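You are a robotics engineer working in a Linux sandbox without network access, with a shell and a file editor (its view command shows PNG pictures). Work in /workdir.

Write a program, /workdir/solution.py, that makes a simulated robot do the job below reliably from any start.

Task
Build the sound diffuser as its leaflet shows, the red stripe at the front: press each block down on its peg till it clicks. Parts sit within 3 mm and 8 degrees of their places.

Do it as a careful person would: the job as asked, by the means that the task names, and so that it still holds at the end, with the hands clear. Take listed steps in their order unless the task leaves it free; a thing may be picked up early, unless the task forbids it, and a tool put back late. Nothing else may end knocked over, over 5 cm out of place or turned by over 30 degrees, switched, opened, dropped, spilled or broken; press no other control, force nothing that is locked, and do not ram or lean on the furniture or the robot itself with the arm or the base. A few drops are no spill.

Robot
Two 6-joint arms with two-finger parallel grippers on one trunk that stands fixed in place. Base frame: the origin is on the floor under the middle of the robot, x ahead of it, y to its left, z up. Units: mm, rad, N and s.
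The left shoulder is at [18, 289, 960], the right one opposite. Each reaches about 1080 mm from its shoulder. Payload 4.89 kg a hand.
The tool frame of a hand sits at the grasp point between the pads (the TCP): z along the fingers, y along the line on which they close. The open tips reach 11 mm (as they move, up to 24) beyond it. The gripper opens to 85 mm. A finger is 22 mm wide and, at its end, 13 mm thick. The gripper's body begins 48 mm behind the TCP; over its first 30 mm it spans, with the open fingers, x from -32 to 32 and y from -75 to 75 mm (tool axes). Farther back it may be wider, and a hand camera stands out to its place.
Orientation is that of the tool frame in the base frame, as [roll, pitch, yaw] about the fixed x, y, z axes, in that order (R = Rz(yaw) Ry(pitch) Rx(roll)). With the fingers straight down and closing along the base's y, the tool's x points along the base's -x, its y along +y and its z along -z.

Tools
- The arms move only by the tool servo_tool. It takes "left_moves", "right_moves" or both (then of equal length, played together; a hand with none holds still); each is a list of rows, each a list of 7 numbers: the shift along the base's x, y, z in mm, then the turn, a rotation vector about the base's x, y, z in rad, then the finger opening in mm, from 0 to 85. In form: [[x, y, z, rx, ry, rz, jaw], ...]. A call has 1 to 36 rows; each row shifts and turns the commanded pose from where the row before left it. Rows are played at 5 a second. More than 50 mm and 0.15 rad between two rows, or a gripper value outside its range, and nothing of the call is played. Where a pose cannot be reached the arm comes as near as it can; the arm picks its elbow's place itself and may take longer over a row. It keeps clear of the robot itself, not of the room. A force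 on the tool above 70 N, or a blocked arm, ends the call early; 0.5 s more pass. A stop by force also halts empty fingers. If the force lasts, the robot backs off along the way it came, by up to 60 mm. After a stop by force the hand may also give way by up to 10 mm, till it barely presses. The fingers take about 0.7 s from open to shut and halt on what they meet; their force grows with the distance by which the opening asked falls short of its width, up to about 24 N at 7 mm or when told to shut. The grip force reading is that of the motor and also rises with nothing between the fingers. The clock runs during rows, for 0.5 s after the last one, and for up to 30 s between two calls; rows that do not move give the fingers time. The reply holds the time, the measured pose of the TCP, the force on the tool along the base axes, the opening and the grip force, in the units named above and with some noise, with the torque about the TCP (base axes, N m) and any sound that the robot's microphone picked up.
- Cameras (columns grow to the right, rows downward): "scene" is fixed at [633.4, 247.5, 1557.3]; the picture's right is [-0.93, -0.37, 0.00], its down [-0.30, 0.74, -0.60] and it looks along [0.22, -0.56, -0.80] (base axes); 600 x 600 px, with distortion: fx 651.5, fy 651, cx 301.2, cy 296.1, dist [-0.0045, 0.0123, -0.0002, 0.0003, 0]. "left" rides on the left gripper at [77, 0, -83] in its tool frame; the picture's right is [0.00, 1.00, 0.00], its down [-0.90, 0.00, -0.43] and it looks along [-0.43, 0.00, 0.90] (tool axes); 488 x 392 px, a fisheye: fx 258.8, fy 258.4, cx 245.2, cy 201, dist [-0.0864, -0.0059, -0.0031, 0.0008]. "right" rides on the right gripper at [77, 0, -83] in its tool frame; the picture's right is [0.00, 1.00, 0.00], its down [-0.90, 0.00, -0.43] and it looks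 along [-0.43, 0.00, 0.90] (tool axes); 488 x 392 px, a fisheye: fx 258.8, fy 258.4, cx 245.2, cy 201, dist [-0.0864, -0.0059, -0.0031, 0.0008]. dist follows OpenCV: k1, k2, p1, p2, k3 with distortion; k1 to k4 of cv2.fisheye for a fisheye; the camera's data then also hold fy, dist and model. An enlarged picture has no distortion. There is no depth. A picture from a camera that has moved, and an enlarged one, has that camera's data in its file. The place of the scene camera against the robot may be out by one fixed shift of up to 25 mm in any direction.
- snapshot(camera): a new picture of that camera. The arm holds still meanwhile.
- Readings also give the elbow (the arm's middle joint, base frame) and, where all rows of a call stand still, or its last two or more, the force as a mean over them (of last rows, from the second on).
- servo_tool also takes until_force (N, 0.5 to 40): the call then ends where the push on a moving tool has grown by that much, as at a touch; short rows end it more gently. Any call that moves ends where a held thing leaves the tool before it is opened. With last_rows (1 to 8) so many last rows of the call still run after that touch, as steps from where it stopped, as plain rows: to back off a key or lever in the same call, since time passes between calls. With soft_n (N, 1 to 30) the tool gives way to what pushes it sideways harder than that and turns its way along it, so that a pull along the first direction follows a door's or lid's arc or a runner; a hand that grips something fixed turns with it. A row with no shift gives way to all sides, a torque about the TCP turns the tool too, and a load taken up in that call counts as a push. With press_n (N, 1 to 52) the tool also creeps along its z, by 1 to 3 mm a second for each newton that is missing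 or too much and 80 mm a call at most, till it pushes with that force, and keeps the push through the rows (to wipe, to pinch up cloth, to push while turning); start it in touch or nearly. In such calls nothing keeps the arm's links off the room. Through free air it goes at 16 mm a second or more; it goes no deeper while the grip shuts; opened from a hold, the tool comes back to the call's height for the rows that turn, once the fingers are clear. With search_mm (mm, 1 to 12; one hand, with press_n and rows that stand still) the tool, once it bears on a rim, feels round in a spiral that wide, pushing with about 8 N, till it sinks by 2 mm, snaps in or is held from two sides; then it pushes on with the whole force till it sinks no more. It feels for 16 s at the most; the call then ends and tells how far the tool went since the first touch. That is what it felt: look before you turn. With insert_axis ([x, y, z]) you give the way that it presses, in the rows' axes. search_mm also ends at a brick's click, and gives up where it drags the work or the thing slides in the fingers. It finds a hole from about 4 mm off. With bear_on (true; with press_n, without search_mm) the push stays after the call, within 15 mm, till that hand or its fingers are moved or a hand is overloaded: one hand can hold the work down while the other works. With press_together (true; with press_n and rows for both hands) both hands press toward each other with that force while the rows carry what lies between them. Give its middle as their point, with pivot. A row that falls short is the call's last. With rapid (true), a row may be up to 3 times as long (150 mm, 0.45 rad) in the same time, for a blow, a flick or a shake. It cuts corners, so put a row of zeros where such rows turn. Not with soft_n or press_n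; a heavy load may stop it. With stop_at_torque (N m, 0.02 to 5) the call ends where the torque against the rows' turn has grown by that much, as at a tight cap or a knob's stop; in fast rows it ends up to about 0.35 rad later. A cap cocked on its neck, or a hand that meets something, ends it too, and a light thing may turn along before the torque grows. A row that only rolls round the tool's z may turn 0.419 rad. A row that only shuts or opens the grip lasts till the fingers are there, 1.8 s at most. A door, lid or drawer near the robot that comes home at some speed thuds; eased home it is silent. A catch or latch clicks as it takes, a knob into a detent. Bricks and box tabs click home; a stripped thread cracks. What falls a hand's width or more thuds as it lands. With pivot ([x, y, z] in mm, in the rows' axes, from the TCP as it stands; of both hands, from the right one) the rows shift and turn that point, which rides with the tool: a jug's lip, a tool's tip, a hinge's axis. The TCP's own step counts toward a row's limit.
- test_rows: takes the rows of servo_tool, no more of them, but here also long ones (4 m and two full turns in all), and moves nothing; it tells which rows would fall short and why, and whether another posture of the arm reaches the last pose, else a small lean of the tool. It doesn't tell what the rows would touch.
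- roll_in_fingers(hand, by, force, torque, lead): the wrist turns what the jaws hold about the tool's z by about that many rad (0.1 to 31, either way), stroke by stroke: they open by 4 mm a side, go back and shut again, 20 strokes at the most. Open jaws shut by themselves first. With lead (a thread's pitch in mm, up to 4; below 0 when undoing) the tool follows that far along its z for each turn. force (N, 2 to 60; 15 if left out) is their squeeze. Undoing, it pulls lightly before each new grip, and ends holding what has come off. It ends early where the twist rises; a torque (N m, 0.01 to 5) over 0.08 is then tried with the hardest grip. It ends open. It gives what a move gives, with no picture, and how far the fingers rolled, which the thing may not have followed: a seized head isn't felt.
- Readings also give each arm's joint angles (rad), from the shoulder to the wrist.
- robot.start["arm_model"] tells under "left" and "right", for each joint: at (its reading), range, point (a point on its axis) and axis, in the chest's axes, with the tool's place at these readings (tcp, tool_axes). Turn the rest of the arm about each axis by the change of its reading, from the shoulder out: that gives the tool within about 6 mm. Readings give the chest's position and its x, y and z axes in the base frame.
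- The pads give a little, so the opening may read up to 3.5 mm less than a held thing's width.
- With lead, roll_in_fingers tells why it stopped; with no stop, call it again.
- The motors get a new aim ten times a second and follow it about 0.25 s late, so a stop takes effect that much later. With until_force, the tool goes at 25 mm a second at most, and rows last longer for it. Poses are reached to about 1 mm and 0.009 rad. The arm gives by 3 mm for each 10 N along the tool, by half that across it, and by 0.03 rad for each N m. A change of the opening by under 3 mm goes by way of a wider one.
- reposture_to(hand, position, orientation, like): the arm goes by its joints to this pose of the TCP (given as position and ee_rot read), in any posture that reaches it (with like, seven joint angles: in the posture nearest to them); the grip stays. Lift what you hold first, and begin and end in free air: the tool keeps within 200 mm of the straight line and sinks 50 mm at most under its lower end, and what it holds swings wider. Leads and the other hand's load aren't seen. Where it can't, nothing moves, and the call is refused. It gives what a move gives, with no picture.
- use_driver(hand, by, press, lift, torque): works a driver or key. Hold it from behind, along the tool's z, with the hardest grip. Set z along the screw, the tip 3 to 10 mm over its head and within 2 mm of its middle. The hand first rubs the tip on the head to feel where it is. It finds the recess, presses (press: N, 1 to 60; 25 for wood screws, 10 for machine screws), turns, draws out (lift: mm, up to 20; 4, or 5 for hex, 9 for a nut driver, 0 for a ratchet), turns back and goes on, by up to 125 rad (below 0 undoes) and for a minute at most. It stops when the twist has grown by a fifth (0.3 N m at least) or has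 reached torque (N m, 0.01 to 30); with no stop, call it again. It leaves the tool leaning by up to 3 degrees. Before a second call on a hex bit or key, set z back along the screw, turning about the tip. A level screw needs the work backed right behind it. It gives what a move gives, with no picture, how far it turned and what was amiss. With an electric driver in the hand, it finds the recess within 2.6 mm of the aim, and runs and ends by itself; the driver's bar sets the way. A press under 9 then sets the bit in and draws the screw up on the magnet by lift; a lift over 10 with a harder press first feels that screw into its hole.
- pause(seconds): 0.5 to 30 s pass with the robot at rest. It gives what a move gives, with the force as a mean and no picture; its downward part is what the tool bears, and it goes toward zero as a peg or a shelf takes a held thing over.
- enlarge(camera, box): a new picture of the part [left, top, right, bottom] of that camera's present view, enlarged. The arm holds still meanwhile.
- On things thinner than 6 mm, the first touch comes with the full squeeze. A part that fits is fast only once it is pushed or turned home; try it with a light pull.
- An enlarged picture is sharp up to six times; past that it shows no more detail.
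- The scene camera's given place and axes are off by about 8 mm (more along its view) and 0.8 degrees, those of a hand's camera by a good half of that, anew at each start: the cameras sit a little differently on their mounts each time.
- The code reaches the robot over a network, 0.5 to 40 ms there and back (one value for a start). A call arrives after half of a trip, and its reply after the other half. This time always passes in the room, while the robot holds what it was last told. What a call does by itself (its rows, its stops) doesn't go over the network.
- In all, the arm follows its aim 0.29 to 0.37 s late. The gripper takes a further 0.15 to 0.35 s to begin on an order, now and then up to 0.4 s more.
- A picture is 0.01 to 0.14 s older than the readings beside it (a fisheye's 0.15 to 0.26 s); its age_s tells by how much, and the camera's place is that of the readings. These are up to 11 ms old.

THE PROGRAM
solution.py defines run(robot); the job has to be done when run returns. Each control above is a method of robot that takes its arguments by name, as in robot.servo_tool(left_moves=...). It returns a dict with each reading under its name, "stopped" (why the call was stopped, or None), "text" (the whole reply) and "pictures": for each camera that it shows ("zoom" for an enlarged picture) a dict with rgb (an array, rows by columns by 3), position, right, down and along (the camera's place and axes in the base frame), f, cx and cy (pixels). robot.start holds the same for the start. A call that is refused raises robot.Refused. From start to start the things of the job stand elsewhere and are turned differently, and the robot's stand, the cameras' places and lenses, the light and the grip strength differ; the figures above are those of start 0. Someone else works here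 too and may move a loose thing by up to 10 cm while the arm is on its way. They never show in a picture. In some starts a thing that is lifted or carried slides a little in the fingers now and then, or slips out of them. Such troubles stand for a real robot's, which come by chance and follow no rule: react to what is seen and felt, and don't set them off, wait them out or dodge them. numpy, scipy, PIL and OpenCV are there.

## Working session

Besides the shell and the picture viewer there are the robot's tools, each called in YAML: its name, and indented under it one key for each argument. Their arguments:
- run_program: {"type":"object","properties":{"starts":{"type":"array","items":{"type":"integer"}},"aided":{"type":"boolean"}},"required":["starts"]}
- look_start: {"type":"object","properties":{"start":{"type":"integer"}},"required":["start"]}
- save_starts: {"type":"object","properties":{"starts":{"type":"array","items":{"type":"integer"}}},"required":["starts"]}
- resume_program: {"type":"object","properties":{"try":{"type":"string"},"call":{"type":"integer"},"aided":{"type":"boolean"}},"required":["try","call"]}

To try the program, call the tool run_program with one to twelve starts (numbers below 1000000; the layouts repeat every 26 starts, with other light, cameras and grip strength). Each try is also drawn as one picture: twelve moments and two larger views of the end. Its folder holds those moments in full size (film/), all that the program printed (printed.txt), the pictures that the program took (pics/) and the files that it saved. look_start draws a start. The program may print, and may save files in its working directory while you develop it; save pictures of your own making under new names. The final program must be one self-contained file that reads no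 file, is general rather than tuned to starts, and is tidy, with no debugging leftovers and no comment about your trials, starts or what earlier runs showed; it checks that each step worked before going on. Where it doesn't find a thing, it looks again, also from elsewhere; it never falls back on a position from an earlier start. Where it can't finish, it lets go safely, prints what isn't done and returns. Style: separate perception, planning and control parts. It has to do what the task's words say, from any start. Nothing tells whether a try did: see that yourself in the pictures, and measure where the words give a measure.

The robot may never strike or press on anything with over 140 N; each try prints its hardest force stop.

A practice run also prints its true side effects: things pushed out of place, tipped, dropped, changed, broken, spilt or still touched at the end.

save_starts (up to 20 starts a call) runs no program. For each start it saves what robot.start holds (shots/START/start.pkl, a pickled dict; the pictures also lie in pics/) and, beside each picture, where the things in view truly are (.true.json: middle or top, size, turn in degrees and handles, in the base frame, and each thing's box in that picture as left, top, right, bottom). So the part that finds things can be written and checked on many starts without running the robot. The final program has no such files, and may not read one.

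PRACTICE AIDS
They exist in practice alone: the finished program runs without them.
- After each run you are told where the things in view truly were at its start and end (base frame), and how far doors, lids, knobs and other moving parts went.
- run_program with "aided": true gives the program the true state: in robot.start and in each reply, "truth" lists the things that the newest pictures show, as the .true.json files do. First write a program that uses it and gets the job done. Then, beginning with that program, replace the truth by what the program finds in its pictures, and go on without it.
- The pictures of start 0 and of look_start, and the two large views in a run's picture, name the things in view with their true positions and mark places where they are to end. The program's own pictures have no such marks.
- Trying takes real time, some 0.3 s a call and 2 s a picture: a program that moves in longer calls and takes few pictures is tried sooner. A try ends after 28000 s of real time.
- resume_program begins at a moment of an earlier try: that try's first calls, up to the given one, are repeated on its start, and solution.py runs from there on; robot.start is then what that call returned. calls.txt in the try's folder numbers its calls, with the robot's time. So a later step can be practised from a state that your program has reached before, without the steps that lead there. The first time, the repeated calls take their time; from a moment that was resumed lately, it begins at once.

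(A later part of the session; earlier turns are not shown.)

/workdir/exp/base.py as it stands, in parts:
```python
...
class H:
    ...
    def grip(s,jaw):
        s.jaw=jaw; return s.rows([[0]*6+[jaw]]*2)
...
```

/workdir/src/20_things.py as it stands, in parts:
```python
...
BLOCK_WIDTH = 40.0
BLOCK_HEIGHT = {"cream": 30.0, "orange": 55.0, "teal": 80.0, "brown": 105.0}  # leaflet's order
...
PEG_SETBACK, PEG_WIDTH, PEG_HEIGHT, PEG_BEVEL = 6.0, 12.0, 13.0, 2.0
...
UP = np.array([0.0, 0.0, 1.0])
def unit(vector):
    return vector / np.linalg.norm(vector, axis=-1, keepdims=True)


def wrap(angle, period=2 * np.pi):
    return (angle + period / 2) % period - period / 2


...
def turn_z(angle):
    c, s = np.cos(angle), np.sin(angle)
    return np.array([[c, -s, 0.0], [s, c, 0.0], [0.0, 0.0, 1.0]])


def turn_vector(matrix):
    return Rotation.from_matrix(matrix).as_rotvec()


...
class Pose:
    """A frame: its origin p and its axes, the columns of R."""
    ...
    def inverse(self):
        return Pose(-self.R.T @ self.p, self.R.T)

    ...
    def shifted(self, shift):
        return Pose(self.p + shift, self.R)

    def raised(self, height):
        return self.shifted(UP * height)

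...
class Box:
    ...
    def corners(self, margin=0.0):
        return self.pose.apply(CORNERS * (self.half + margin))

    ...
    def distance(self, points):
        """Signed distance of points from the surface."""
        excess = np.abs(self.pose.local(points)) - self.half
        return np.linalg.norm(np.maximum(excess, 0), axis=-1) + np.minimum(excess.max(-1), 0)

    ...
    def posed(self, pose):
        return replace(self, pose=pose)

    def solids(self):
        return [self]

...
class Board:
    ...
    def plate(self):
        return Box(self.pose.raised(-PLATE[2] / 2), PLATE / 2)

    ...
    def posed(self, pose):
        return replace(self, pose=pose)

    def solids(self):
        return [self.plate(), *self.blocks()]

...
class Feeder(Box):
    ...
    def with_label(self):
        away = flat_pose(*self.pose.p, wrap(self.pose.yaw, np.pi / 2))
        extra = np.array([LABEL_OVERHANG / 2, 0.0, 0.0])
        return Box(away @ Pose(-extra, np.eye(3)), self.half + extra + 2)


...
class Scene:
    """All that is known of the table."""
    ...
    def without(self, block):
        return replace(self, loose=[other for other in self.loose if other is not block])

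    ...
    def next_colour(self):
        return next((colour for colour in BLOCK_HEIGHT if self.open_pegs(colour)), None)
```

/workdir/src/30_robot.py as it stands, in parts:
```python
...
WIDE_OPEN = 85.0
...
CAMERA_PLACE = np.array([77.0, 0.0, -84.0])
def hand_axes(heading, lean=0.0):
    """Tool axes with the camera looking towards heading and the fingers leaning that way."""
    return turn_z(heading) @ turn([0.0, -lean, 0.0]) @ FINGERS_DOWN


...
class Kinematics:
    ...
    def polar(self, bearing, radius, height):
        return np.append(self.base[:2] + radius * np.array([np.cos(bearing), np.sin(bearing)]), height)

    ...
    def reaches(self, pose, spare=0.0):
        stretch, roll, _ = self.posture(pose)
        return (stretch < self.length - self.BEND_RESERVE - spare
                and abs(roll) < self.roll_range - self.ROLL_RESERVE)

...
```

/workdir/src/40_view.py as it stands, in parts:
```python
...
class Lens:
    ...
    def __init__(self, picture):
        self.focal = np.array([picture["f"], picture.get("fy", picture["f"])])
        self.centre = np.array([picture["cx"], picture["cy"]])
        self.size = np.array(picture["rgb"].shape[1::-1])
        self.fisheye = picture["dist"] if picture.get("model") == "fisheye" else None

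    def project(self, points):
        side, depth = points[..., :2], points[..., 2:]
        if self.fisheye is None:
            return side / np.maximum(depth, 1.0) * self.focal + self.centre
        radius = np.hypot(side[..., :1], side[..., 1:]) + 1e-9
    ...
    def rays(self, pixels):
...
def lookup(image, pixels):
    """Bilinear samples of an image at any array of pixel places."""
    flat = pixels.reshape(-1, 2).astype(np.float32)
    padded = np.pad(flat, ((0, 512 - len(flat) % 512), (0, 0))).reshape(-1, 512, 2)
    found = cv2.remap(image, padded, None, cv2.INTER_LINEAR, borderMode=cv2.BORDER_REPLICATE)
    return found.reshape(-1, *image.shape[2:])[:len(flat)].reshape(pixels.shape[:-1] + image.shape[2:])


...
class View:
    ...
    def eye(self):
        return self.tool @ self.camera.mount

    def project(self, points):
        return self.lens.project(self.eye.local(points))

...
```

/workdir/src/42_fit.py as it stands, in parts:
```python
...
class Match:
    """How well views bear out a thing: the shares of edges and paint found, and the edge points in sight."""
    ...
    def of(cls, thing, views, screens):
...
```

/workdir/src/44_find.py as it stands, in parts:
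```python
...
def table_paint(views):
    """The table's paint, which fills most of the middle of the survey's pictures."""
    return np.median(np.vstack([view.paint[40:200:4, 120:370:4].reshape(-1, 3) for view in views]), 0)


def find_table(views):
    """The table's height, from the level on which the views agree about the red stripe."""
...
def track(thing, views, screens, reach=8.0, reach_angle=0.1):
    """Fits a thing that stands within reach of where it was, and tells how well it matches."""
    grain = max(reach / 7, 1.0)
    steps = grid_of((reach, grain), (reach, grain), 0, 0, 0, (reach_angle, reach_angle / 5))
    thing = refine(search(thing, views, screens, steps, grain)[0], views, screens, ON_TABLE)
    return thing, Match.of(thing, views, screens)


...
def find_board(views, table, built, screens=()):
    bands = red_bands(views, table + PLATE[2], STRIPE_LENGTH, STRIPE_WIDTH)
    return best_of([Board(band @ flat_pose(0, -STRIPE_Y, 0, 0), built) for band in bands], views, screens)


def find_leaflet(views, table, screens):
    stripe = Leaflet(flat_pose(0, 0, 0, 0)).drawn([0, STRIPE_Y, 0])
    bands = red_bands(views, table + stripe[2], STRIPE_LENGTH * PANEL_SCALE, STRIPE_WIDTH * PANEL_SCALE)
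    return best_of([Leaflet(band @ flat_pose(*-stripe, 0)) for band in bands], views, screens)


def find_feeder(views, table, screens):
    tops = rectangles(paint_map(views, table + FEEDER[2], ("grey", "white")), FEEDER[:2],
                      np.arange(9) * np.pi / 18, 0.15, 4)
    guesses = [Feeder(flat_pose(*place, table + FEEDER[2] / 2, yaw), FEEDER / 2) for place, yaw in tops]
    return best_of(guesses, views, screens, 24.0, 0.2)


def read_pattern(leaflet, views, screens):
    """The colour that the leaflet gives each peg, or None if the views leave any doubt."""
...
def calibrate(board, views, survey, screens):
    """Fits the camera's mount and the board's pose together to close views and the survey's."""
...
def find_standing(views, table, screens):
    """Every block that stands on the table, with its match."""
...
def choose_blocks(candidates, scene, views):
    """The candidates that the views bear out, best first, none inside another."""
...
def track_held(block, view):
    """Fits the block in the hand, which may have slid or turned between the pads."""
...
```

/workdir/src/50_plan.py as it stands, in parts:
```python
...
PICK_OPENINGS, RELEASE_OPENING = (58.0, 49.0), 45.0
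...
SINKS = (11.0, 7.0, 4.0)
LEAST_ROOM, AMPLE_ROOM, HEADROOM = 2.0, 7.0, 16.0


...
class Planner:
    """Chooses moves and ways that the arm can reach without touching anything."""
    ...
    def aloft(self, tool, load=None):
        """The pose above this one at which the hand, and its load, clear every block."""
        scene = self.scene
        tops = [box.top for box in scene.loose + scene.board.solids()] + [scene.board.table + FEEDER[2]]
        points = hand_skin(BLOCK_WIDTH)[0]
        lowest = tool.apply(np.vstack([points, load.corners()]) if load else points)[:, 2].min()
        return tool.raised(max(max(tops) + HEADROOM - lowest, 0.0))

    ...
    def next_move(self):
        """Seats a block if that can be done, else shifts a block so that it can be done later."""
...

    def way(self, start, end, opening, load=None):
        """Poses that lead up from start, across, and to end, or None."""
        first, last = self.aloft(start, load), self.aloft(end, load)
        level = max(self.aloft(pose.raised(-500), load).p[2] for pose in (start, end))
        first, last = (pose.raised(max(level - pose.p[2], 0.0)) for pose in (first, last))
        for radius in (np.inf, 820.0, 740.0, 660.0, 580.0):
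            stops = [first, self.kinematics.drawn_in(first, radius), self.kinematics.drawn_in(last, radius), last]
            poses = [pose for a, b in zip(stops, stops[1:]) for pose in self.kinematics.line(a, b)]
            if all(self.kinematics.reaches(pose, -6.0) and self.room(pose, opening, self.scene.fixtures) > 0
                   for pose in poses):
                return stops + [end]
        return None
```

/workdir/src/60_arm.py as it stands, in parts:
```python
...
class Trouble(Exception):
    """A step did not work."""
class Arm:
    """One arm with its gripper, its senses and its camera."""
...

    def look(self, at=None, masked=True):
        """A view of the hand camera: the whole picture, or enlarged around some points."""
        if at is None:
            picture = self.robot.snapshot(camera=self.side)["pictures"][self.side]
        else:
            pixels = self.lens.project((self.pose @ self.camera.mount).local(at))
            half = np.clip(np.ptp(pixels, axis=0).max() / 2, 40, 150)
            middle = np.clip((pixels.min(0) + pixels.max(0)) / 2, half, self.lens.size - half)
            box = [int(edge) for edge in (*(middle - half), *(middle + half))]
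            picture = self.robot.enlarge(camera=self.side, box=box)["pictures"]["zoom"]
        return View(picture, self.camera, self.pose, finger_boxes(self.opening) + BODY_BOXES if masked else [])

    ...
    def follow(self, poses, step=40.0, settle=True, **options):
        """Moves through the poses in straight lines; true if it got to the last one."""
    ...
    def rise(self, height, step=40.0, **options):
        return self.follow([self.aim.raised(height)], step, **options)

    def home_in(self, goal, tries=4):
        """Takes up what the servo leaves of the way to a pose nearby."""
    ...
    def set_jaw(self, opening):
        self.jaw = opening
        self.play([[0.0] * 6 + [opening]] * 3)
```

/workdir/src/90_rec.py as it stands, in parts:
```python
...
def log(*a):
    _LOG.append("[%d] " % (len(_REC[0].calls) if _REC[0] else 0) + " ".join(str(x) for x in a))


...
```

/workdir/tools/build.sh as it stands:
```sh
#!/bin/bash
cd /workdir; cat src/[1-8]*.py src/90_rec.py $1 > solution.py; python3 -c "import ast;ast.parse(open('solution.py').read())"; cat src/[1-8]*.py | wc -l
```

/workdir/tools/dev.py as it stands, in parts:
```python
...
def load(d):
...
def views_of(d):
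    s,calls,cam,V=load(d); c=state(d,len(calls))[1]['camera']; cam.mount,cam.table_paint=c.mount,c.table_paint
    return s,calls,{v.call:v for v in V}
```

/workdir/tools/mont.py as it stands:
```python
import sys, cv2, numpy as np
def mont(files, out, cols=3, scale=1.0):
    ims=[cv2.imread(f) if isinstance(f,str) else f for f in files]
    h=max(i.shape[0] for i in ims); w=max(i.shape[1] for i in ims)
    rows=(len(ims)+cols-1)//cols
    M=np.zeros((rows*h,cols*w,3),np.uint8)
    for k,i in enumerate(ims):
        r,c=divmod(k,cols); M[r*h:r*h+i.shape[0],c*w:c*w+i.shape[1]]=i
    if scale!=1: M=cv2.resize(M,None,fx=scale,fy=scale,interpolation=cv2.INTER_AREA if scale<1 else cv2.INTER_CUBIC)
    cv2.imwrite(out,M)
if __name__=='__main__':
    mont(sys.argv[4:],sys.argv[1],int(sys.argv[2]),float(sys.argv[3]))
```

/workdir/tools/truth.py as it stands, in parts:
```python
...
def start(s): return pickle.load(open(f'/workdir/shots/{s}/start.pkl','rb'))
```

resume_program:
  try: "016_start4"
  call: 33

```text
start 4: the program ran to its end; ended at 203 s after 81 calls; force stops 0; side effects: tile cream is still touched; picture: runs/017_start4/film.png
truly, at the start (base frame, mm): grey diffuser board middle [968.0, -262.0, 756.0], turned -87.0 degrees; cream diffuser block middle [714.0, -100.0, 755.0], turned 38.0 degrees; cream diffuser block middle [799.0, -462.0, 755.0], turned -102.0 degrees; cream diffuser block middle [713.0, 12.0, 755.0], turned -93.0 degrees; orange diffuser block middle [733.0, -389.0, 767.0], turned -58.0 degrees; orange diffuser block middle [831.0, -137.0, 767.0], turned -86.0 degrees; orange diffuser block middle [883.0, -472.0, 767.0], turned 7.0 degrees; teal diffuser block middle [822.0, -26.0, 780.0], turned -108.0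 degrees; teal diffuser block middle [750.0, -318.0, 780.0], turned -105.0 degrees; teal diffuser block middle [818.0, -203.0, 780.0], turned -54.0 degrees; brown diffuser block middle [825.0, -342.0, 792.0], turned -48.0 degrees; brown diffuser block middle [1011.0, -87.0, 792.0], turned -75.0 degrees; brown diffuser block middle [947.0, -435.0, 792.0], turned -89.0 degrees; address label middle [792.0, 125.0, 815.0], turned -90.0 degrees; label feeder middle [836.0, 125.0, 777.0], turned -90.0 degrees; teal mailer right front ear middle [719.0, 341.0, 741.0], turned to -0.0 degrees (shut 90.0, open 0.0)
truly, at the end (base frame, mm): grey diffuser board middle [966.0, -264.0, 756.0], turned -88.0 degrees; cream diffuser block middle [714.0, -100.0, 755.0], turned 38.0 degrees; cream diffuser block middle [972.0, -284.0, 793.0], turned -85.0 degrees; cream diffuser block middle [713.0, 12.0, 755.0], turned -93.0 degrees; orange diffuser block middle [733.0, -389.0, 767.0], turned -58.0 degrees; orange diffuser block middle [831.0, -137.0, 767.0], turned -86.0 degrees; orange diffuser block middle [883.0, -472.0, 767.0], turned 7.0 degrees; teal diffuser block middle [822.0, -26.0, 780.0], turned -108.0 degrees; teal diffuser block middle [750.0, -318.0, 780.0], turned -105.0 degrees; teal diffuser block middle [818.0, -203.0, 780.0], turned -54.0 degrees; brown diffuser block middle [825.0, -342.0, 792.0], turned -48.0 degrees; brown diffuser block middle [1011.0, -87.0, 792.0], turned -75.0 degrees; brown diffuser block middle [947.0, -435.0, 792.0], turned -89.0 degrees; diffuser leaflet middle [1187.0, -296.0, 873.0], turned -92.0 degrees; label feeder middle [836.0, 125.0, 777.0], turned -90.0 degrees; address label middle [792.0, 125.0, 815.0], turned -90.0 degrees
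truly, parts that move: teal mailer right front ear turns from 90 (shut) to 0 (open) degrees: -0 at the start, -0 to -0 on the way, -0 at the end; teal mailer front wall turns from 90 (shut) to 0 (open) degrees: 0 at the start, 0 to 0 on the way, 0 at the end; teal mailer right inner wall turns from 90 (shut) to 0 (open) degrees: 0 at the start, 0 to 0 on the way, 0 at the end
```

```bash
cd /workdir && grep -v "home" runs/017_start4/log.txt | cut -c1-170; python3 - <<'EOF'
import pickle
s,c=pickle.load(open('/workdir/runs/017_start4/rec.pkl','rb'))
for n,kw,r in c[33:]:
    if 'soft_n' in kw: print(r['text'][:700]); break
EOF
```

```text
[34]   board [-0.21 -0.63  0.  ] -0.6 M(0.79 0.97 370)
[39] TRIAL soft [ 0. -1.  0.  0.  0.  0.] True [-0.51  0.87  7.12] [ 2.35  2.05 -1.08] [1.64 0.28 0.49] 
[41]   board [-0.73  0.23  0.  ] -3.8 M(0.79 0.98 370)
[46] TRIAL soft [2. 0. 0. 0. 0. 0.] True [0.83 0.24 5.61] [-4.54  8.02  3.34] [-0.13 -0.05 -0.58] 
[48]   board [0.48 0.18 0.  ] -0.2 M(0.82 0.98 370)
[53] TRIAL soft [ 0. -2.  0.  0.  0.  0.] True [0.13 0.24 9.74] [ 1.39 -3.95  4.75] [-0.34  1.35  4.52] 
[55]   board [-0.51 -0.08  0.  ] 1.4 M(0.81 0.97 370)
[60] TRIAL soft [-2.  2.  0.  0.  0.  0.] True [0.36 1.04 9.84] [-9.38 -4.    2.11] [ 0.94 -0.67  4.31] 
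[62]   board [0.21 0.15 0.  ] 0.2 M(0.76 0.97 361)
[67] TRIAL soft [0.   0.   0.   0.   0.   0.06] True [0.32 0.27 9.83] [-2.54 -0.03 56.31] [2.01 0.22 3.05] 
[69]   board [-0.01 -0.15  0.  ] -0.9 M(0.79 0.98 356)
[74] TRIAL force 0 [ 0. -1.  0.  0.  0.  0.] True [ 0.03 -0.62  4.64] [ 4.33 -5.94  2.59] [0.22 2.06 1.06] [0.1, 0.0, -0.01]
[76]   board [-0.18 -0.94  0.  ] 0.6 M(0.81 0.97 370)
[81] TRIAL force 0 [2. 0. 0. 0. 0. 0.] True [1.83 0.21 4.22] [ 4.32  3.04 -4.98] [-5.79  0.26  7.66] [0.18, 0.4, 0.04]
[83] TRIAL force 1 [2. 0. 0. 0. 0. 0.] True [1.09 0.26 4.35] [ 4.32 -7.95 -2.95] [2.91 0.55 1.03] [0.0, -0.12, 0.02]
[85]   board [0.89 0.17 0.  ] -0.4 M(0.81 0.98 370)
[90] TRIAL force 0 [ 0. -2.  0.  0.  0.  0.] True [ 0.1  -0.88  5.32] [ 4.31  3.05 -2.6 ] [0.08 2.88 1.19] [0.08, -0.07, 0.02]
[92]   board [-0.11 -2.14  0.  ] -3.9 M(0.79 0.98 370)
[97] TRIAL force 0 [-2.  2.  0.  0.  0.  0.] True [-1.09  0.99  9.97] [ -2.5  -15.96  -1.1 ] [4.99 0.15 5.91] [0.01, -0.27, -0.05]
[99] TRIAL force 1 [-2.  2.  0.  0.  0.  0.] True [-1.47  0.85  5.34] [-4.49 -3.97  0.51] [ 2.27 -1.19  0.36] [-0.04, -0.1, -0.02]
[101]   board [-1.81  0.19  0.  ] -3.8 M(0.82 0.98 369)
[106] TRIAL force 0 [0.   0.   0.   0.   0.   0.06] True [0.5  0.51 9.45] [ 6.55 -8.76 59.57] [-1.36  0.68  8.03] [0.01, 0.03, -0.05]
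[108] TRIAL force 1 [0.   0.   0.   0.   0.   0.06] True [0.39 0.44 9.36] [  7.83 -12.72  58.82] [0.55 1.3  7.7 ] [0.08, -0.07, -0.05]
[110] TRIAL force 2 [0.   0.   0.   0.   0.   0.06] True [0.51 0.56 9.35] [ 4.58 -8.82 57.16] [-0.99  0.24  8.18] [-0.02, 0.02, -0.09]
[112] TRIAL force 3 [0.   0.   0.   0.   0.   0.06] True [0.41 0.62 9.36] [  2.75 -12.88  56.75] [ 0.69 -1.42  8.07] [-0.02, -0.08, -0.06]
[114] real 143 cpu 3
time_s: 93.5
left_position: [429.1, 399.0, 1080.2]
left_ee_rot: [3.142, 0.0, 3.141]
left_force: [-0.8, -0.6, -0.4]
left_mean force: [-0.08, -0.27, -0.06]
left_ft_torque: [-0.01, 0.02, 0.01]
left_opening: 84.8
left_grasp_force: 0.0
left_joint angles: [-0.314, -0.351, 0.0, 2.016, 1.665, 1.571, -0.314]
left_elbow: [-78.6, 365.6, 1358.6]
right_position: [971.9, -282.0, 803.3]
right_ee_rot: [-3.138, 0.2, -3.096]
right_force: [2.0, -0.2, -0.9]
right_mean force: [1.64, 0.28, 0.49]
right_ft_torque: [0.0, -0.06, -0.02]
right_opening: 40.0
right_grasp_force: 33.9
right_joint angles: [0.003, 1.161, 0.0, 0.693, 2.053, 1.566, -0.042]
right_elbow: [449.8, -411.0, 1129.2]
right joints allow a turn about th
```

```bash
cd /workdir && cat > exp/t9.py <<'EOF'
exec(open('/workdir/tools/dev.py').read())
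for d,pairs in (('runs/016_start2',[(35,34),(43,42)]),('runs/016_start14',[(35,34)]),('runs/016_start4',[(35,34)]),('runs/015_start2',[(45-0,46)][:0])):
  s,calls,V=views_of(d)
  for a,b in pairs:
    A,B=V[a],V[b]
    px=np.indices(B.lens.size[::-1])[::-1].transpose(1,2,0).astype(float)
    q=A.lens.project(B.lens.rays(px)*100); W=lookup(A.rgb,q).mean(-1).astype('f'); 
    k=B.lens.focal[0]/A.lens.focal[0]
    Z=cv2.GaussianBlur(B.rgb.mean(-1).astype('f'),(0,0),k*.9)
    M=np.eye(2,3,dtype='f'); cc,M=cv2.findTransformECC(Z,W,M,cv2.MOTION_AFFINE,(3,200,1e-7),None,1)
    c=np.array([244,244,1.]); print(d,a,'zoom %.2f'%k,'cc %.3f'%cc,'shift in fisheye px',(M@c-c[:2])/k,(M[:,:2]-np.eye(2)).ravel()*1e3,B.lens.centre,A.lens.centre)
d='runs/014_start7'; s,calls,cam,V=load(d); V={v.call:v for v in V}
for a,b in ((32,33),(51,52)):
    A,B=V[a],V[b]
    px=np.indices(B.lens.size[::-1])[::-1].transpose(1,2,0).astype(float)
    q=A.lens.project(B.lens.rays(px)*100); W=lookup(A.rgb,q).mean(-1).astype('f'); 
    k=B.lens.focal[0]/A.lens.focal[0]
    Z=cv2.GaussianBlur(B.rgb.mean(-1).astype('f'),(0,0),k*.9)
    M=np.eye(2,3,dtype='f'); cc,M=cv2.findTransformECC(Z,W,M,cv2.MOTION_AFFINE,(3,200,1e-7),None,1)
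    c=np.array([244,244,1.]); print(d,a,'zoom %.2f'%k,'cc %.3f'%cc,'shift in fisheye px',(M@c-c[:2])/k,(M[:,:2]-np.eye(2)).ravel()*1e3)
EOF
python3 exp/t9.py
```

```text
runs/016_start2 35 zoom 3.33 cc 0.989 shift in fisheye px [-0.54 -0.6 ] [3.46 2.97 4.01 4.43] [232.6  99.2] [245.2 201. ]
runs/016_start2 43 zoom 3.33 cc 0.989 shift in fisheye px [-0.53 -0.55] [3.71 2.92 6.3  4.18] [232.6  99.2] [245.2 201. ]
runs/016_start14 35 zoom 3.00 cc 0.993 shift in fisheye px [-0.5  -0.66] [1.81 3.82 2.33 2.74] [298.1  79.1] [245.2 201. ]
runs/016_start4 35 zoom 3.10 cc 0.994 shift in fisheye px [-0.51 -0.67] [3.5  0.54 0.08 1.81] [284.1  89. ] [245.2 201. ]
runs/014_start7 32 zoom 0.88 cc 0.953 shift in fisheye px [-0.29 -0.15] [ 0.45 -5.74 -0.48  0.8 ]
runs/014_start7 51 zoom 1.00 cc 0.995 shift in fisheye px [-0.43 -0.39] [ 0.25 -0.01  0.15  0.29]
```

```bash
cd /workdir && python3 - <<'EOF'
def sub(f,a,b):
    s=open(f).read(); assert s.count(a)==1,(f,a,s.count(a)); open(f,'w').write(s.replace(a,b))
sub('src/40_view.py','''        self.focal = np.array([picture["f"], picture.get("fy", picture["f"])])
        self.centre = np.array([picture["cx"], picture["cy"]])
        self.size = np.array(picture["rgb"].shape[1::-1])
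        self.fisheye = picture["dist"] if picture.get("model") == "fisheye" else None
''','''        self.fisheye = picture["dist"] if picture.get("model") == "fisheye" else None
        self.focal = np.array([picture["f"], picture.get("fy", picture["f"])])
        self.size = np.array(picture["rgb"].shape[1::-1])
        # A fisheye's centre is counted from the first pixel's corner, not from its middle.
        self.centre = np.array([picture["cx"], picture["cy"]]) - (0.0 if self.fisheye is None else 0.5)
''')
EOF
cat > src/70_build.py <<'EOF'
LEFT_HAND_AWAY = Pose(np.array([430.0, 400.0, 1080.0]), hand_axes(0.0))
SURVEY_HEIGHT = 1000.0
SURVEY = [(bearing, 720, 0.0, 0.0) for bearing in (-0.1, 0.21, 0.52)]  # bearing, radius, turn, lean
SURVEY += [(bearing, 870, 0.0, 0.35) for bearing in (0.52, 0.21, -0.1)]
CALIBRATION = [(0.0, 0.6, 330), (1.2, 0.0, 280), (0.0, 0.0, 280), (-1.2, 0.0, 280)]  # turn, lean, distance
GUARD_FORCE, PRESS_FORCE = 8.0, 13.0
MOST_MOVES = 40


class Builder:
    """Does the job step by step, and checks each step."""

    def __init__(self, robot):
        self.robot, self.arm = robot, Arm(robot, "right")
        self.kinematics = self.arm.kinematics
        self.scene = self.planner = None
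        self.load = None  # the block in the hand, in the tool's frame

    @property
    def held(self):
        return self.load.posed(self.arm.pose @ self.load.pose)

    # ---- moving and looking

    def move(self, poses, step=40.0, **options):
        """Moves through the poses; true if nothing stopped the hand."""
        free = self.arm.follow(poses, step, **options)
        if self.load and not self.arm.holds(BLOCK_WIDTH):
            self.load = None
            raise Trouble("a block slipped out of the fingers")
        return free

    def go(self, pose):
        way = self.planner.way(self.arm.aim, pose, self.arm.jaw, self.load) if self.planner else [pose]
        if way is None:
            raise Trouble("no free way for the arm")
        if not self.move(way):
            raise Trouble("stopped on the way")

    def survey(self, stations):
        views = []
        for bearing, radius, turned, lean in stations:
            pose = Pose(self.kinematics.polar(bearing, radius, SURVEY_HEIGHT), hand_axes(bearing + turned, lean))
            self.go(pose)
            views.append(self.arm.look())
        return views

    def look_at(self, points, turned, lean, distance):
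        """An enlarged view of the points from this side and distance."""
        middle = points.mean(0)
        bearing = self.kinematics.bearing(middle)
        axes = hand_axes(bearing + turned, lean)
        pose = Pose(middle - axes @ (unit(np.array([-0.22, 0.0, 1.0])) * distance + CAMERA_PLACE), axes)
        while not self.kinematics.reaches(pose):
            pose = pose.shifted(-10 * turn_z(bearing)[:, 0])
        self.go(pose)
        return self.arm.look(points)

    def get_ready(self):
        Arm(self.robot, "left").follow([LEFT_HAND_AWAY], settle=False)
        views = self.survey(SURVEY)
        self.arm.camera.table_paint = table_paint(views)
        board = find_board(views, find_table(views), {})
        close = [self.look_at(board.plate().corners(12), *station) for station in CALIBRATION]
        board = calibrate(board, close, views, [])
        log("board", board.pose.p, np.degrees(board.pose.yaw), self.arm.camera.mount.p, Match.of(board, close, []))
        scene = Scene(board)
        scene.loose = choose_blocks(find_standing(views, board.table, scene.solids()), scene, views)
        leaflet = find_leaflet(views, board.table, scene.solids())
        feeder = find_feeder(views, board.table, scene.solids())
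        scene.pattern = read_pattern(leaflet, views, scene.solids())
        scene.fixtures = leaflet.solids() + ([feeder.with_label()] if feeder else [])
        footprints = [box.corners()[:, :2] for box in scene.loose + [board.plate()] + ([feeder] if feeder else [])]
        scene.tabletop = cv2.convexHull(np.vstack(footprints).astype(np.float32))
        self.scene, self.planner = scene, Planner(self.kinematics, scene)
        log("found", len(scene.loose), feeder and feeder.pose.p, leaflet.pose.p, scene.pattern and "pattern")

    def take_stock(self):
        scene = self.scene
        if not self.load:
            self.arm.jaw = WIDE_OPEN
        views = self.survey(SURVEY)
        scene.board = find_board(views, scene.board.table, scene.board.built) or scene.board
        scene.loose = []
        scene.loose = choose_blocks(find_standing(views, scene.board.table, scene.solids()), scene, views)
        log("stock", len(scene.loose), len(scene.board.built), scene.board.pose.p)
        if len(scene.loose) + len(scene.board.built) + bool(self.load) < 12:
            raise RuntimeError("missing")

    def check_load(self):
        """Measures how the block sits in the fingers."""
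        held, match = track_held(self.held, self.arm.look(self.held.corners(7), masked=False))
        change = self.held.pose.inverse() @ held.pose
        log("  held", change.p, turn_vector(change.R) * 1e3, match)
        if match.edges < 0.6:
            raise Trouble("a block does not sit in the fingers as it should")
        self.load = held.posed(self.arm.pose.inverse() @ held.pose)

    def check_board(self, reach):
        scene = self.scene
        board, match = track(scene.board, [self.arm.look()], [self.held, *scene.loose], reach, reach / 100)
        log("  board", board.pose.p - scene.board.pose.p, "%.1f" % (wrap(board.pose.yaw - scene.board.pose.yaw) * 1e3), match)
        if match.edges < 0.55:
            raise Trouble("the board is not where it was")
        scene.board = board

    # ---- handling blocks

    def take(self, move):
        arm, scene = self.arm, self.scene
        arm.jaw = move.opening
        self.go(self.planner.aloft(move.start @ move.grip))
        view = arm.look()
        block, match = track(move.block.posed(move.start), [view], scene.without(move.block).solids())
        log("take", block.colour, block.pose.p, block.pose.p - move.start.p, match, "lean %.2f" % np.arctan2(move.grip.R[0, 2], -move.grip.R[2, 2]), move.opening, move.peg)
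        log("  others", [m for m in (Match.of(b, [view], scene.without(b).solids()) for b in scene.without(move.block).loose) if m.sight > 20])
        if match.edges < 0.55 or match.paint < 0.5:
            raise Trouble("a block is not where it was")
        tool = block.pose @ move.grip
        arm.home_in(Pose(np.append(tool.p[:2], arm.pose.p[2]), tool.R), 1)
        if not arm.rise(tool.p[2] - arm.pose.p[2], 5.0, until_force=GUARD_FORCE):
            raise Trouble("met something on the way down to a block")
        arm.home_in(tool, 2)
        arm.set_jaw(0.0)
        if not arm.holds(BLOCK_WIDTH):
            raise Trouble("the fingers did not close on a block")
        scene.loose = scene.without(move.block).loose
        self.load = block.posed(arm.pose.inverse() @ block.pose)
        self.check_load()

    def height_over(self, tool):
        return self.arm.pose.p[2] - tool.p[2]

    def thread(self, seated, passage):
        """Lowers the block between its neighbours and onto its peg; true if it went on."""
        arm = self.arm
        arm.home_in(seated.shifted(passage[0]))
        offset = arm.aim.p - seated.p - passage[0]
        poses = [Pose(seated.p + offset + shift, arm.aim.R) for shift in passage[1:]]
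        if poses:
            if not self.move(poses, 3.0, until_force=PRESS_FORCE):
                log("  rim", arm.pose.p - seated.p, arm.force)
                return False
            log("  passed", arm.pose.p - seated.p, turn_vector(arm.pose.R @ seated.R.T) * 1e3, arm.force)
        for _ in range(3):
            free = self.move([arm.aim.raised(5.0 - self.height_over(seated))], 1.2, until_force=PRESS_FORCE)
            log("  peg", free, arm.pose.p - seated.p, turn_vector(arm.pose.R @ seated.R.T) * 1e3, arm.force)
            if self.height_over(seated) < 8.0:
                return True
            if not free:
                break
            self.move([arm.aim.raised(7.0), arm.aim.shifted(arm.force * [0.25, 0.25, 0.0] + UP * 7.0)], 5.0)
        return False

    def press(self, seated):
        """Presses the block down; true if it clicked."""
        for force in (PRESS_FORCE, 1.6 * PRESS_FORCE):
            if not self.arm.heard("snap"):
                self.move([self.arm.aim.raised(-0.5 * force - self.height_over(seated))], 1.2, until_force=force)
                log("  press", self.arm.pose.p - seated.p, self.arm.force)
        return self.arm.heard("snap")

    def seat(self, move):
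        arm, scene = self.arm, self.scene
        on_board = scene.board.pose.inverse() @ move.goal

        def seated():
            return scene.board.pose @ on_board @ self.load.pose.inverse()

        self.go(self.planner.aloft(seated(), self.load))
        self.check_load()
        self.check_board(8.0)
        for _ in range(4):
            passage = self.planner.passage(move.peg)
            above = seated().raised(passage[0][2] + 4)
            height = max(arm.aim.p[2], above.p[2])
            if not self.move([arm.aim.raised(height - arm.aim.p[2]), above.raised(height - above.p[2]), above], 10.0):
                raise Trouble("met something over the board")
            self.check_load()
            self.check_board(5.0)
            arm.sounds.clear()
            if self.thread(seated(), self.planner.passage(move.peg)) and self.press(seated()):
                scene.board.built[move.peg] = self.load.colour
                return self.let_go()
        raise Trouble("a block does not click")

    def let_go(self):
        self.arm.set_jaw(RELEASE_OPENING)
        self.load = None
        self.arm.rise(25.0, 8.0, settle=False)

    def set_down(self, move):
        arm = self.arm
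        self.go(self.planner.aloft(move.goal @ self.load.pose.inverse(), self.load))
        self.check_load()
        tool = move.goal @ self.load.pose.inverse()
        self.move([tool.raised(self.height_over(tool)), tool.raised(6.0)], 5.0, until_force=GUARD_FORCE)
        self.move([arm.aim.raised(-10.0)], 1.2, settle=False, until_force=3.0)
        self.scene.loose.append(self.load.posed(move.goal))
        self.let_go()

    def build(self):
        self.get_ready()
        for _ in range(MOST_MOVES):
            if not self.scene.next_colour():
                break
            move = self.planner.next_move()
            if move is None:
                print("no move")
                break
            try:
                self.take(move)
                self.seat(move) if move.peg else self.set_down(move)
            except Trouble as trouble:
                print(len(self.scene.board.built), trouble)
                log("TROUBLE", trouble)
                if self.load:
                    self.arm.look()
                    break
                try:
                    self.take_stock()
                except RuntimeError:
                    break
        print("built", len(self.scene.board.built))
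        if not self.load:
            self.survey(SURVEY[1:2])


def run(robot):
    Builder(robot).build()
EOF
python3 - <<'EOF'
def sub(f,a,b):
    s=open(f).read(); assert s.count(a)==1,(f,a,s.count(a)); open(f,'w').write(s.replace(a,b))
sub('/workdir/src/60_arm.py','''    def look(self, at=None''','''    def holds(self, width):
        return abs(self.opening - width) < 4 and "left the tool" not in (self.reading.get("stopped") or "")

    def heard(self, sound):
        return any(sound in heard for heard in self.sounds)

    def look(self, at=None''')
sub('/workdir/src/50_plan.py','''    def way(self, start''','''    def passage(self, peg):
        """Shifts from a peg's seat that lead a block down to the peg, shying from each neighbour's rim."""
        board, shifts = self.scene.board, []
        for colour, rim in reversed(BLOCK_HEIGHT.items()):
            steps = [np.subtract(peg, other) for other, built in board.built.items() if built == colour]
            steps = [step / np.abs(step).sum() ** 2 for step in steps if np.abs(step).max() == 1]
            if steps:
                rows, columns = np.sum(steps, 0).clip(-1, 1)
                aside = board.pose.R @ [columns, rows, 0.0] * SHYING
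                shifts += [aside + UP * (rim + 4), aside + UP * (rim - 3)]
        return shifts + [UP * (PEG_HEIGHT + 4)]

    def way(self, start''')
sub('/workdir/src/50_plan.py','''LEAST_ROOM, AMPLE_ROOM, HEADROOM = 2.0, 7.0, 16.0
''','''LEAST_ROOM, AMPLE_ROOM, HEADROOM, SHYING = 2.0, 7.0, 16.0, 0.8
''')
EOF
cd /workdir; tools/build.sh; cat > tools/lg.sh <<'EOF'
#!/bin/bash
# usage: lg.sh folder [pattern]
grep -v "^\[[0-9]*\]     [a-z]* \[" runs/$1/log.txt | grep -v "   home\|stopped stopped in row [0-9]* (right hand): the force on the tool changed" | grep -E "${2:-.}" | cut -c1-${3:-150}
EOF
chmod +x tools/lg.sh
```

```text
1374
```

run_program:
  starts: [0,2,4,7,14,21]

```text
start 0: the program ran to its end; ended at 550 s after 287 calls; force stops 0; side effects: none; picture: runs/018_start0/film.png
truly, at the start (base frame, mm): grey diffuser board middle [812.0, -240.0, 756.0], turned -163.0 degrees; cream diffuser block middle [747.0, -90.0, 755.0], turned -51.0 degrees; cream diffuser block middle [777.0, -407.0, 755.0], turned -101.0 degrees; cream diffuser block middle [733.0, -2.0, 755.0], turned -5.0 degrees; orange diffuser block middle [703.0, -415.0, 767.0], turned 136.0 degrees; orange diffuser block middle [843.0, -90.0, 767.0], turned -102.0 degrees; orange diffuser block middle [830.0, -478.0, 767.0], turned -83.0 degrees; teal diffuser block middle [854.0, -26.0, 780.0], turned -81.0 degrees; teal diffuser block middle [841.0, -385.0, 780.0], turned -84.0 degrees; teal diffuser block middle [931.0, -90.0, 780.0], turned -86.0 degrees; brown diffuser block middle [959.0, -485.0, 792.0], turned -73.0 degrees; brown diffuser block middle [934.0, -20.0, 792.0], turned -99.0 degrees; brown diffuser block middle [892.0, -450.0, 792.0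], turned -83.0 degrees; address label middle [792.0, 125.0, 815.0], turned -90.0 degrees; label feeder middle [836.0, 125.0, 777.0], turned -90.0 degrees; teal mailer right inner wall middle [803.0, 261.0, 741.0], turned to 0.0 degrees (shut 90.0, open 0.0)
truly, at the end (base frame, mm): grey diffuser board middle [811.0, -241.0, 756.0], turned -163.0 degrees; cream diffuser block middle [793.0, -253.0, 773.0], turned -73.0 degrees; cream diffuser block middle [859.0, -190.0, 773.0], turned -73.0 degrees; cream diffuser block middle [844.0, -280.0, 773.0], turned -73.0 degrees; orange diffuser block middle [871.0, -229.0, 786.0], turned 107.0 degrees; orange diffuser block middle [781.0, -214.0, 786.0], turned 107.0 degrees; orange diffuser block middle [766.0, -304.0, 786.0], turned -73.0 degrees; teal diffuser block middle [883.0, -268.0, 798.0], turned -163.0 degrees; teal diffuser block middle [820.0, -202.0, 798.0], turned -73.0 degrees; teal diffuser block middle [754.0, -265.0, 798.0], turned -73.0 degrees; brown diffuser block middle [832.0, -241.0, 811.0], turned -163.0 degrees; brown diffuser block middle [742.0, -225.0, 811.0], turned -163.0 degrees; brown diffuser block middle [805.0, -292.0, 811.0], turned -73.0 degrees; diffuser leaflet middle [1115.0, -179.0, 873.0], turned -96.0 degrees; address label middle [792.0, 125.0, 815.0], turned -90.0 degrees; teal mailer front wall middle [718.0, 450.0, 741.0], turned to 0.0 degrees (shut 90.0, open 0.0)
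truly, parts that move: teal mailer right inner wall turns from 90 (shut) to 0 (open) degrees: 0 at the start, 0 to 0 on the way, 0 at the end; teal mailer front wall turns from 90 (shut) to 0 (open) degrees: 0 at the start, 0 to 0 on the way, 0 at the end; teal mailer right front ear turns from 90 (shut) to 0 (open) degrees: -0 at the start, -0 to -0 on the way, -0 at the end
built 12

start 2: the program ran to its end; ended at 567 s after 303 calls; force stops 0; side effects: none; picture: runs/018_start2/film.png
truly, at the start (base frame, mm): grey diffuser board middle [736.0, -362.0, 756.0], turned -11.0 degrees; cream diffuser block middle [709.0, -195.0, 755.0], turned 17.0 degrees; cream diffuser block middle [638.0, -566.0, 755.0], turned -93.0 degrees; cream diffuser block middle [686.0, -88.0, 755.0], turned -112.0 degrees; orange diffuser block middle [703.0, -510.0, 767.0], turned -94.0 degrees; orange diffuser block middle [822.0, -199.0, 767.0], turned -52.0 degrees; orange diffuser block middle [765.0, -545.0, 767.0], turned 89.0 degrees; teal diffuser block middle [754.0, -124.0, 780.0], turned -95.0 degrees; teal diffuser block middle [891.0, -443.0, 780.0], turned 166.0 degrees; teal diffuser block middle [900.0, -182.0, 780.0], turned -108.0 degrees; brown diffuser block middle [857.0, -584.0, 792.0], turned -101.0 degrees; brown diffuser block middle [846.0, -77.0, 792.0], turned -100.0 degrees; brown diffuser block middle [881.0, -514.0, 792.0], turned -101.0 degrees; address label middle [742.0, 25.0, 815.0], turned -90.0 degrees; label feeder middle [786.0, 25.0, 777.0], turned -90.0 degrees; teal mailer right inner wall middle [753.0, 161.0, 741.0], turned to 0.0 degrees (shut 90.0, open 0.0)
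truly, at the end (base frame, mm): grey diffuser board middle [736.0, -361.0, 756.0], turned -11.0 degrees; cream diffuser block middle [669.0, -383.0, 773.0], turned -11.0 degrees; cream diffuser block middle [757.0, -360.0, 773.0], turned -101.0 degrees; cream diffuser block middle [725.0, -312.0, 773.0], turned -102.0 degrees; orange diffuser block middle [805.0, -328.0, 786.0], turned -101.0 degrees; orange diffuser block middle [749.0, -400.0, 786.0], turned -12.0 degrees; orange diffuser block middle [677.0, -343.0, 786.0], turned 168.0 degrees; teal diffuser block middle [709.0, -392.0, 798.0], turned -102.0 degrees; teal diffuser block middle [797.0, -368.0, 798.0], turned 168.0 degrees; teal diffuser block middle [685.0, -303.0, 798.0], turned -11.0 degrees; brown diffuser block middle [717.0, -352.0, 811.0], turned -12.0 degrees; brown diffuser block middle [789.0, -408.0, 811.0], turned -11.0 degrees; brown diffuser block middle [765.0, -320.0, 811.0], turned -101.0 degrees; address label middle [742.0, 25.0, 815.0], turned -90.0 degrees; diffuser leaflet middle [1091.0, -304.0, 873.0], turned -104.0 degrees; label feeder middle [786.0, 25.0, 777.0], turned -90.0 degrees
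truly, parts that move: teal mailer right inner wall turns from 90 (shut) to 0 (open) degrees: 0 at the start, 0 to 0 on the way, 0 at the end; teal mailer front wall turns from 90 (shut) to 0 (open) degrees: 0 at the start, 0 to 0 on the way, 0 at the end; teal mailer left front ear turns from 90 (shut) to 0 (open) degrees: -0 at the start, -0 to -0 on the way, -0 at the end; teal mailer right front ear turns from 90 (shut) to 0 (open) degrees: -0 at the start, -0 to -0 on the way, -0 at the end
5 the fingers did not close on a block
built 12

start 4: the program ran to its end; ended at 262 s after 137 calls; force stops 0; side effects: tile orange is still touched; picture: runs/018_start4/film.png
truly, at the start (base frame, mm): grey diffuser board middle [968.0, -262.0, 756.0], turned -87.0 degrees; cream diffuser block middle [714.0, -100.0, 755.0], turned 38.0 degrees; cream diffuser block middle [799.0, -462.0, 755.0], turned -102.0 degrees; cream diffuser block middle [713.0, 12.0, 755.0], turned -93.0 degrees; orange diffuser block middle [733.0, -389.0, 767.0], turned -58.0 degrees; orange diffuser block middle [831.0, -137.0, 767.0], turned -86.0 degrees; orange diffuser block middle [883.0, -472.0, 767.0], turned 7.0 degrees; teal diffuser block middle [822.0, -26.0, 780.0], turned -108.0 degrees; teal diffuser block middle [750.0, -318.0, 780.0], turned -105.0 degrees; teal diffuser block middle [818.0, -203.0, 780.0], turned -54.0 degrees; brown diffuser block middle [825.0, -342.0, 792.0], turned -48.0 degrees; brown diffuser block middle [1011.0, -87.0, 792.0], turned -75.0 degrees; brown diffuser block middle [947.0, -435.0, 792.0], turned -89.0 degrees; address label middle [792.0, 125.0, 815.0], turned -90.0 degrees; label feeder middle [836.0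, 125.0, 777.0], turned -90.0 degrees; teal mailer right front ear middle [719.0, 341.0, 741.0], turned to -0.0 degrees (shut 90.0, open 0.0)
truly, at the end (base frame, mm): grey diffuser board middle [970.0, -262.0, 756.0], turned -88.0 degrees; cream diffuser block middle [933.0, -202.0, 773.0], turned 2.0 degrees; cream diffuser block middle [977.0, -282.0, 773.0], turned -88.0 degrees; cream diffuser block middle [1016.0, -240.0, 773.0], turned -87.0 degrees; orange diffuser block middle [974.0, -201.0, 786.0], turned -88.0 degrees; orange diffuser block middle [831.0, -137.0, 768.0], turned -85.0 degrees; orange diffuser block middle [936.0, -284.0, 786.0], turned 2.0 degrees; teal diffuser block middle [822.0, -26.0, 780.0], turned -108.0 degrees; teal diffuser block middle [750.0, -318.0, 780.0], turned -105.0 degrees; teal diffuser block middle [818.0, -203.0, 780.0], turned -54.0 degrees; brown diffuser block middle [825.0, -342.0, 792.0], turned -48.0 degrees; brown diffuser block middle [1011.0, -87.0, 792.0], turned -75.0 degrees; brown diffuser block middle [947.0, -435.0, 792.0], turned -89.0 degrees; label feeder middle [836.0, 125.0, 777.0], turned -90.0 degrees; address label middle [792.0, 125.0, 815.0], turned -90.0 degrees; diffuser leaflet middle [1187.0, -296.0, 873.0], turned -92.0 degrees
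truly, parts that move: teal mailer right front ear turns from 90 (shut) to 0 (open) degrees: -0 at the start, -0 to -0 on the way, -0 at the end; teal mailer front wall turns from 90 (shut) to 0 (open) degrees: 0 at the start, 0 to 0 on the way, 0 at the end; teal mailer right inner wall turns from 90 (shut) to 0 (open) degrees: 0 at the start, 0 to 0 on the way, 0 at the end
5 a block does not sit in the fingers as it should
built 5

start 7: the program ran to its end; ended at 548 s after 286 calls; force stops 0; side effects: none; picture: runs/018_start7/film.png
truly, at the start (base frame, mm): grey diffuser board middle [946.0, -318.0, 756.0], turned 176.0 degrees; cream diffuser block middle [728.0, -246.0, 755.0], turned -67.0 degrees; cream diffuser block middle [729.0, -505.0, 755.0], turned -95.0 degrees; cream diffuser block middle [698.0, -142.0, 755.0], turned -124.0 degrees; orange diffuser block middle [784.0, -410.0, 767.0], turned -113.0 degrees; orange diffuser block middle [806.0, -162.0, 767.0], turned -96.0 degrees; orange diffuser block middle [810.0, -523.0, 767.0], turned 136.0 degrees; teal diffuser block middle [839.0, -80.0, 780.0], turned -87.0 degrees; teal diffuser block middle [708.0, -341.0, 780.0], turned -117.0 degrees; teal diffuser block middle [929.0, -185.0, 780.0], turned -118.0 degrees; brown diffuser block middle [1003.0, -520.0, 792.0], turned -113.0 degrees; brown diffuser block middle [929.0, -41.0, 792.0], turned -114.0 degrees; brown diffuser block middle [910.0, -477.0, 792.0], turned -174.0 degrees; address label middle [792.0, 75.0, 815.0], turned -90.0 degrees; label feeder middle [836.0, 75.0, 777.0], turned -90.0 degrees; teal mailer right inner wall middle [803.0, 211.0, 741.0], turned to 0.0 degrees (shut 90.0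, open 0.0)
truly, at the end (base frame, mm): grey diffuser board middle [944.0, -317.0, 756.0], turned 177.0 degrees; cream diffuser block middle [1007.0, -286.0, 773.0], turned -3.0 degrees; cream diffuser block middle [923.0, -321.0, 773.0], turned -93.0 degrees; cream diffuser block middle [961.0, -365.0, 773.0], turned 177.0 degrees; orange diffuser block middle [880.0, -360.0, 786.0], turned -93.0 degrees; orange diffuser block middle [1004.0, -326.0, 786.0], turned -93.0 degrees; orange diffuser block middle [925.0, -281.0, 786.0], turned 87.0 degrees; teal diffuser block middle [882.0, -319.0, 798.0], turned -3.0 degrees; teal diffuser block middle [966.0, -283.0, 798.0], turned -93.0 degrees; teal diffuser block middle [1002.0, -367.0, 798.0], turned -94.0 degrees; brown diffuser block middle [920.0, -362.0, 811.0], turned -93.0 degrees; brown diffuser block middle [964.0, -324.0, 811.0], turned -93.0 degrees; brown diffuser block middle [884.0, -278.0, 811.0], turned -93.0 degrees; address label middle [792.0, 75.0, 815.0], turned -90.0 degrees; label feeder middle [836.0, 75.0, 777.0], turned -90.0 degrees; teal mailer front wall middle [718.0, 400.0, 741.0], turned to 0.0 degrees (shut 90.0, open 0.0)
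truly, parts that move: teal mailer right inner wall turns from 90 (shut) to 0 (open) degrees: 0 at the start, 0 to 0 on the way, 0 at the end; teal mailer front wall turns from 90 (shut) to 0 (open) degrees: 0 at the start, 0 to 0 on the way, 0 at the end
built 12

start 14: the program ran to its end; ended at 524 s after 286 calls; force stops 0; side effects: none; picture: runs/018_start14/film.png
truly, at the start (base frame, mm): grey diffuser board middle [822.0, -319.0, 756.0], turned 176.0 degrees; cream diffuser block middle [685.0, -189.0, 755.0], turned -80.0 degrees; cream diffuser block middle [632.0, -459.0, 755.0], turned -92.0 degrees; cream diffuser block middle [752.0, -120.0, 755.0], turned -119.0 degrees; orange diffuser block middle [730.0, -489.0, 767.0], turned -77.0 degrees; orange diffuser block middle [677.0, -310.0, 767.0], turned -76.0 degrees; orange diffuser block middle [886.0, -520.0, 767.0], turned -170.0 degrees; teal diffuser block middle [818.0, -108.0, 780.0], turned -95.0 degrees; teal diffuser block middle [808.0, -511.0, 780.0], turned -129.0 degrees; teal diffuser block middle [848.0, -191.0, 780.0], turned -81.0 degrees; brown diffuser block middle [862.0, -591.0, 792.0], turned -67.0 degrees; brown diffuser block middle [891.0, -115.0, 792.0], turned -21.0 degrees; brown diffuser block middle [911.0, -460.0, 792.0], turned -89.0 degrees; address label middle [742.0, 25.0, 815.0], turned -90.0 degrees; label feeder middle [786.0, 25.0, 777.0], turned -90.0 degrees; teal mailer right inner wall middle [753.0, 161.0, 741.0], turned to 0.0 degrees (shut 90.0, open 0.0)
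truly, at the end (base frame, mm): grey diffuser board middle [822.0, -318.0, 756.0], turned 176.0 degrees; cream diffuser block middle [801.0, -323.0, 773.0], turned -94.0 degrees; cream diffuser block middle [839.0, -367.0, 773.0], turned -94.0 degrees; cream diffuser block middle [885.0, -288.0, 773.0], turned -94.0 degrees; orange diffuser block middle [804.0, -282.0, 786.0], turned -4.0 degrees; orange diffuser block middle [758.0, -361.0, 786.0], turned -94.0 degrees; orange diffuser block middle [882.0, -329.0, 786.0], turned 86.0 degrees; teal diffuser block middle [880.0, -369.0, 798.0], turned 176.0 degrees; teal diffuser block middle [760.0, -320.0, 798.0], turned -4.0 degrees; teal diffuser block middle [845.0, -285.0, 798.0], turned -94.0 degrees; brown diffuser block middle [763.0, -280.0, 811.0], turned 86.0 degrees; brown diffuser block middle [842.0, -326.0, 811.0], turned 86.0 degrees; brown diffuser block middle [798.0, -364.0, 811.0], turned -94.0 degrees; address label middle [742.0, 25.0, 815.0], turned -90.0 degrees; label feeder middle [786.0, 25.0, 777.0], turned -90.0 degrees; diffuser leaflet middle [1118.0, -258.0, 873.0], turned -100.0 degrees
truly, parts that move: teal mailer right inner wall turns from 90 (shut) to 0 (open) degrees: 0 at the start, 0 to 0 on the way, 0 at the end; teal mailer front wall turns from 90 (shut) to 0 (open) degrees: 0 at the start, 0 to 0 on the way, 0 at the end; teal mailer left front ear turns from 90 (shut) to 0 (open) degrees: -0 at the start, -0 to -0 on the way, -0 at the end; teal mailer right front ear turns from 90 (shut) to 0 (open) degrees: -0 at the start, -0 to -0 on the way, -0 at the end
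built 12

start 21: the program ran to its end; ended at 526 s after 282 calls; force stops 0; side effects: none; picture: runs/018_start21/film.png
truly, at the start (base frame, mm): grey diffuser board middle [887.0, -349.0, 756.0], turned 89.0 degrees; cream diffuser block middle [644.0, -253.0, 755.0], turned -53.0 degrees; cream diffuser block middle [630.0, -482.0, 755.0], turned -87.0 degrees; cream diffuser block middle [694.0, -149.0, 755.0], turned -107.0 degrees; orange diffuser block middle [787.0, -511.0, 767.0], turned -118.0 degrees; orange diffuser block middle [772.0, -206.0, 767.0], turned -103.0 degrees; orange diffuser block middle [795.0, -583.0, 767.0], turned -117.0 degrees; teal diffuser block middle [815.0, -120.0, 780.0], turned 74.0 degrees; teal diffuser block middle [723.0, -374.0, 780.0], turned -126.0 degrees; teal diffuser block middle [856.0, -213.0, 780.0], turned -93.0 degrees; brown diffuser block middle [951.0, -587.0, 792.0], turned -64.0 degrees; brown diffuser block middle [924.0, -102.0, 792.0], turned -121.0 degrees; brown diffuser block middle [870.0, -539.0, 792.0], turned -99.0 degrees; address label middle [742.0, 25.0, 815.0], turned -90.0 degrees; label feeder middle [786.0, 25.0, 777.0], turned -90.0 degrees; teal mailer right inner wall middle [753.0, 161.0, 741.0], turned to 0.0 degrees (shut 90.0, open 0.0)
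truly, at the end (base frame, mm): grey diffuser board middle [886.0, -349.0, 756.0], turned 89.0 degrees; cream diffuser block middle [920.0, -411.0, 773.0], turned -90.0 degrees; cream diffuser block middle [880.0, -328.0, 773.0], turned -91.0 degrees; cream diffuser block middle [839.0, -369.0, 773.0], turned -91.0 degrees; orange diffuser block middle [840.0, -287.0, 786.0], turned -91.0 degrees; orange diffuser block middle [921.0, -329.0, 786.0], turned -91.0 degrees; orange diffuser block middle [879.0, -410.0, 786.0], turned -91.0 degrees; teal diffuser block middle [838.0, -409.0, 798.0], turned 89.0 degrees; teal diffuser block middle [921.0, -370.0, 798.0], turned 179.0 degrees; teal diffuser block middle [881.0, -288.0, 798.0], turned -91.0 degrees; brown diffuser block middle [922.0, -288.0, 811.0], turned -91.0 degrees; brown diffuser block middle [880.0, -369.0, 811.0], turned -91.0 degrees; brown diffuser block middle [840.0, -328.0, 811.0], turned -91.0 degrees; address label middle [742.0, 25.0, 815.0], turned -90.0 degrees; label feeder middle [786.0, 25.0, 777.0], turned -90.0 degrees; diffuser leaflet middle [1111.0, -232.0, 873.0], turned -98.0 degrees
truly, parts that move: teal mailer right inner wall turns from 90 (shut) to 0 (open) degrees: 0 at the start, 0 to 0 on the way, 0 at the end; teal mailer front wall turns from 90 (shut) to 0 (open) degrees: 0 at the start, 0 to 0 on the way, 0 at the end; teal mailer left front ear turns from 90 (shut) to 0 (open) degrees: -0 at the start, -0 to -0 on the way, -0 at the end; teal mailer right front ear turns from 90 (shut) to 0 (open) degrees: -0 at the start, -0 to -0 on the way, -0 at the end
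built 12
```

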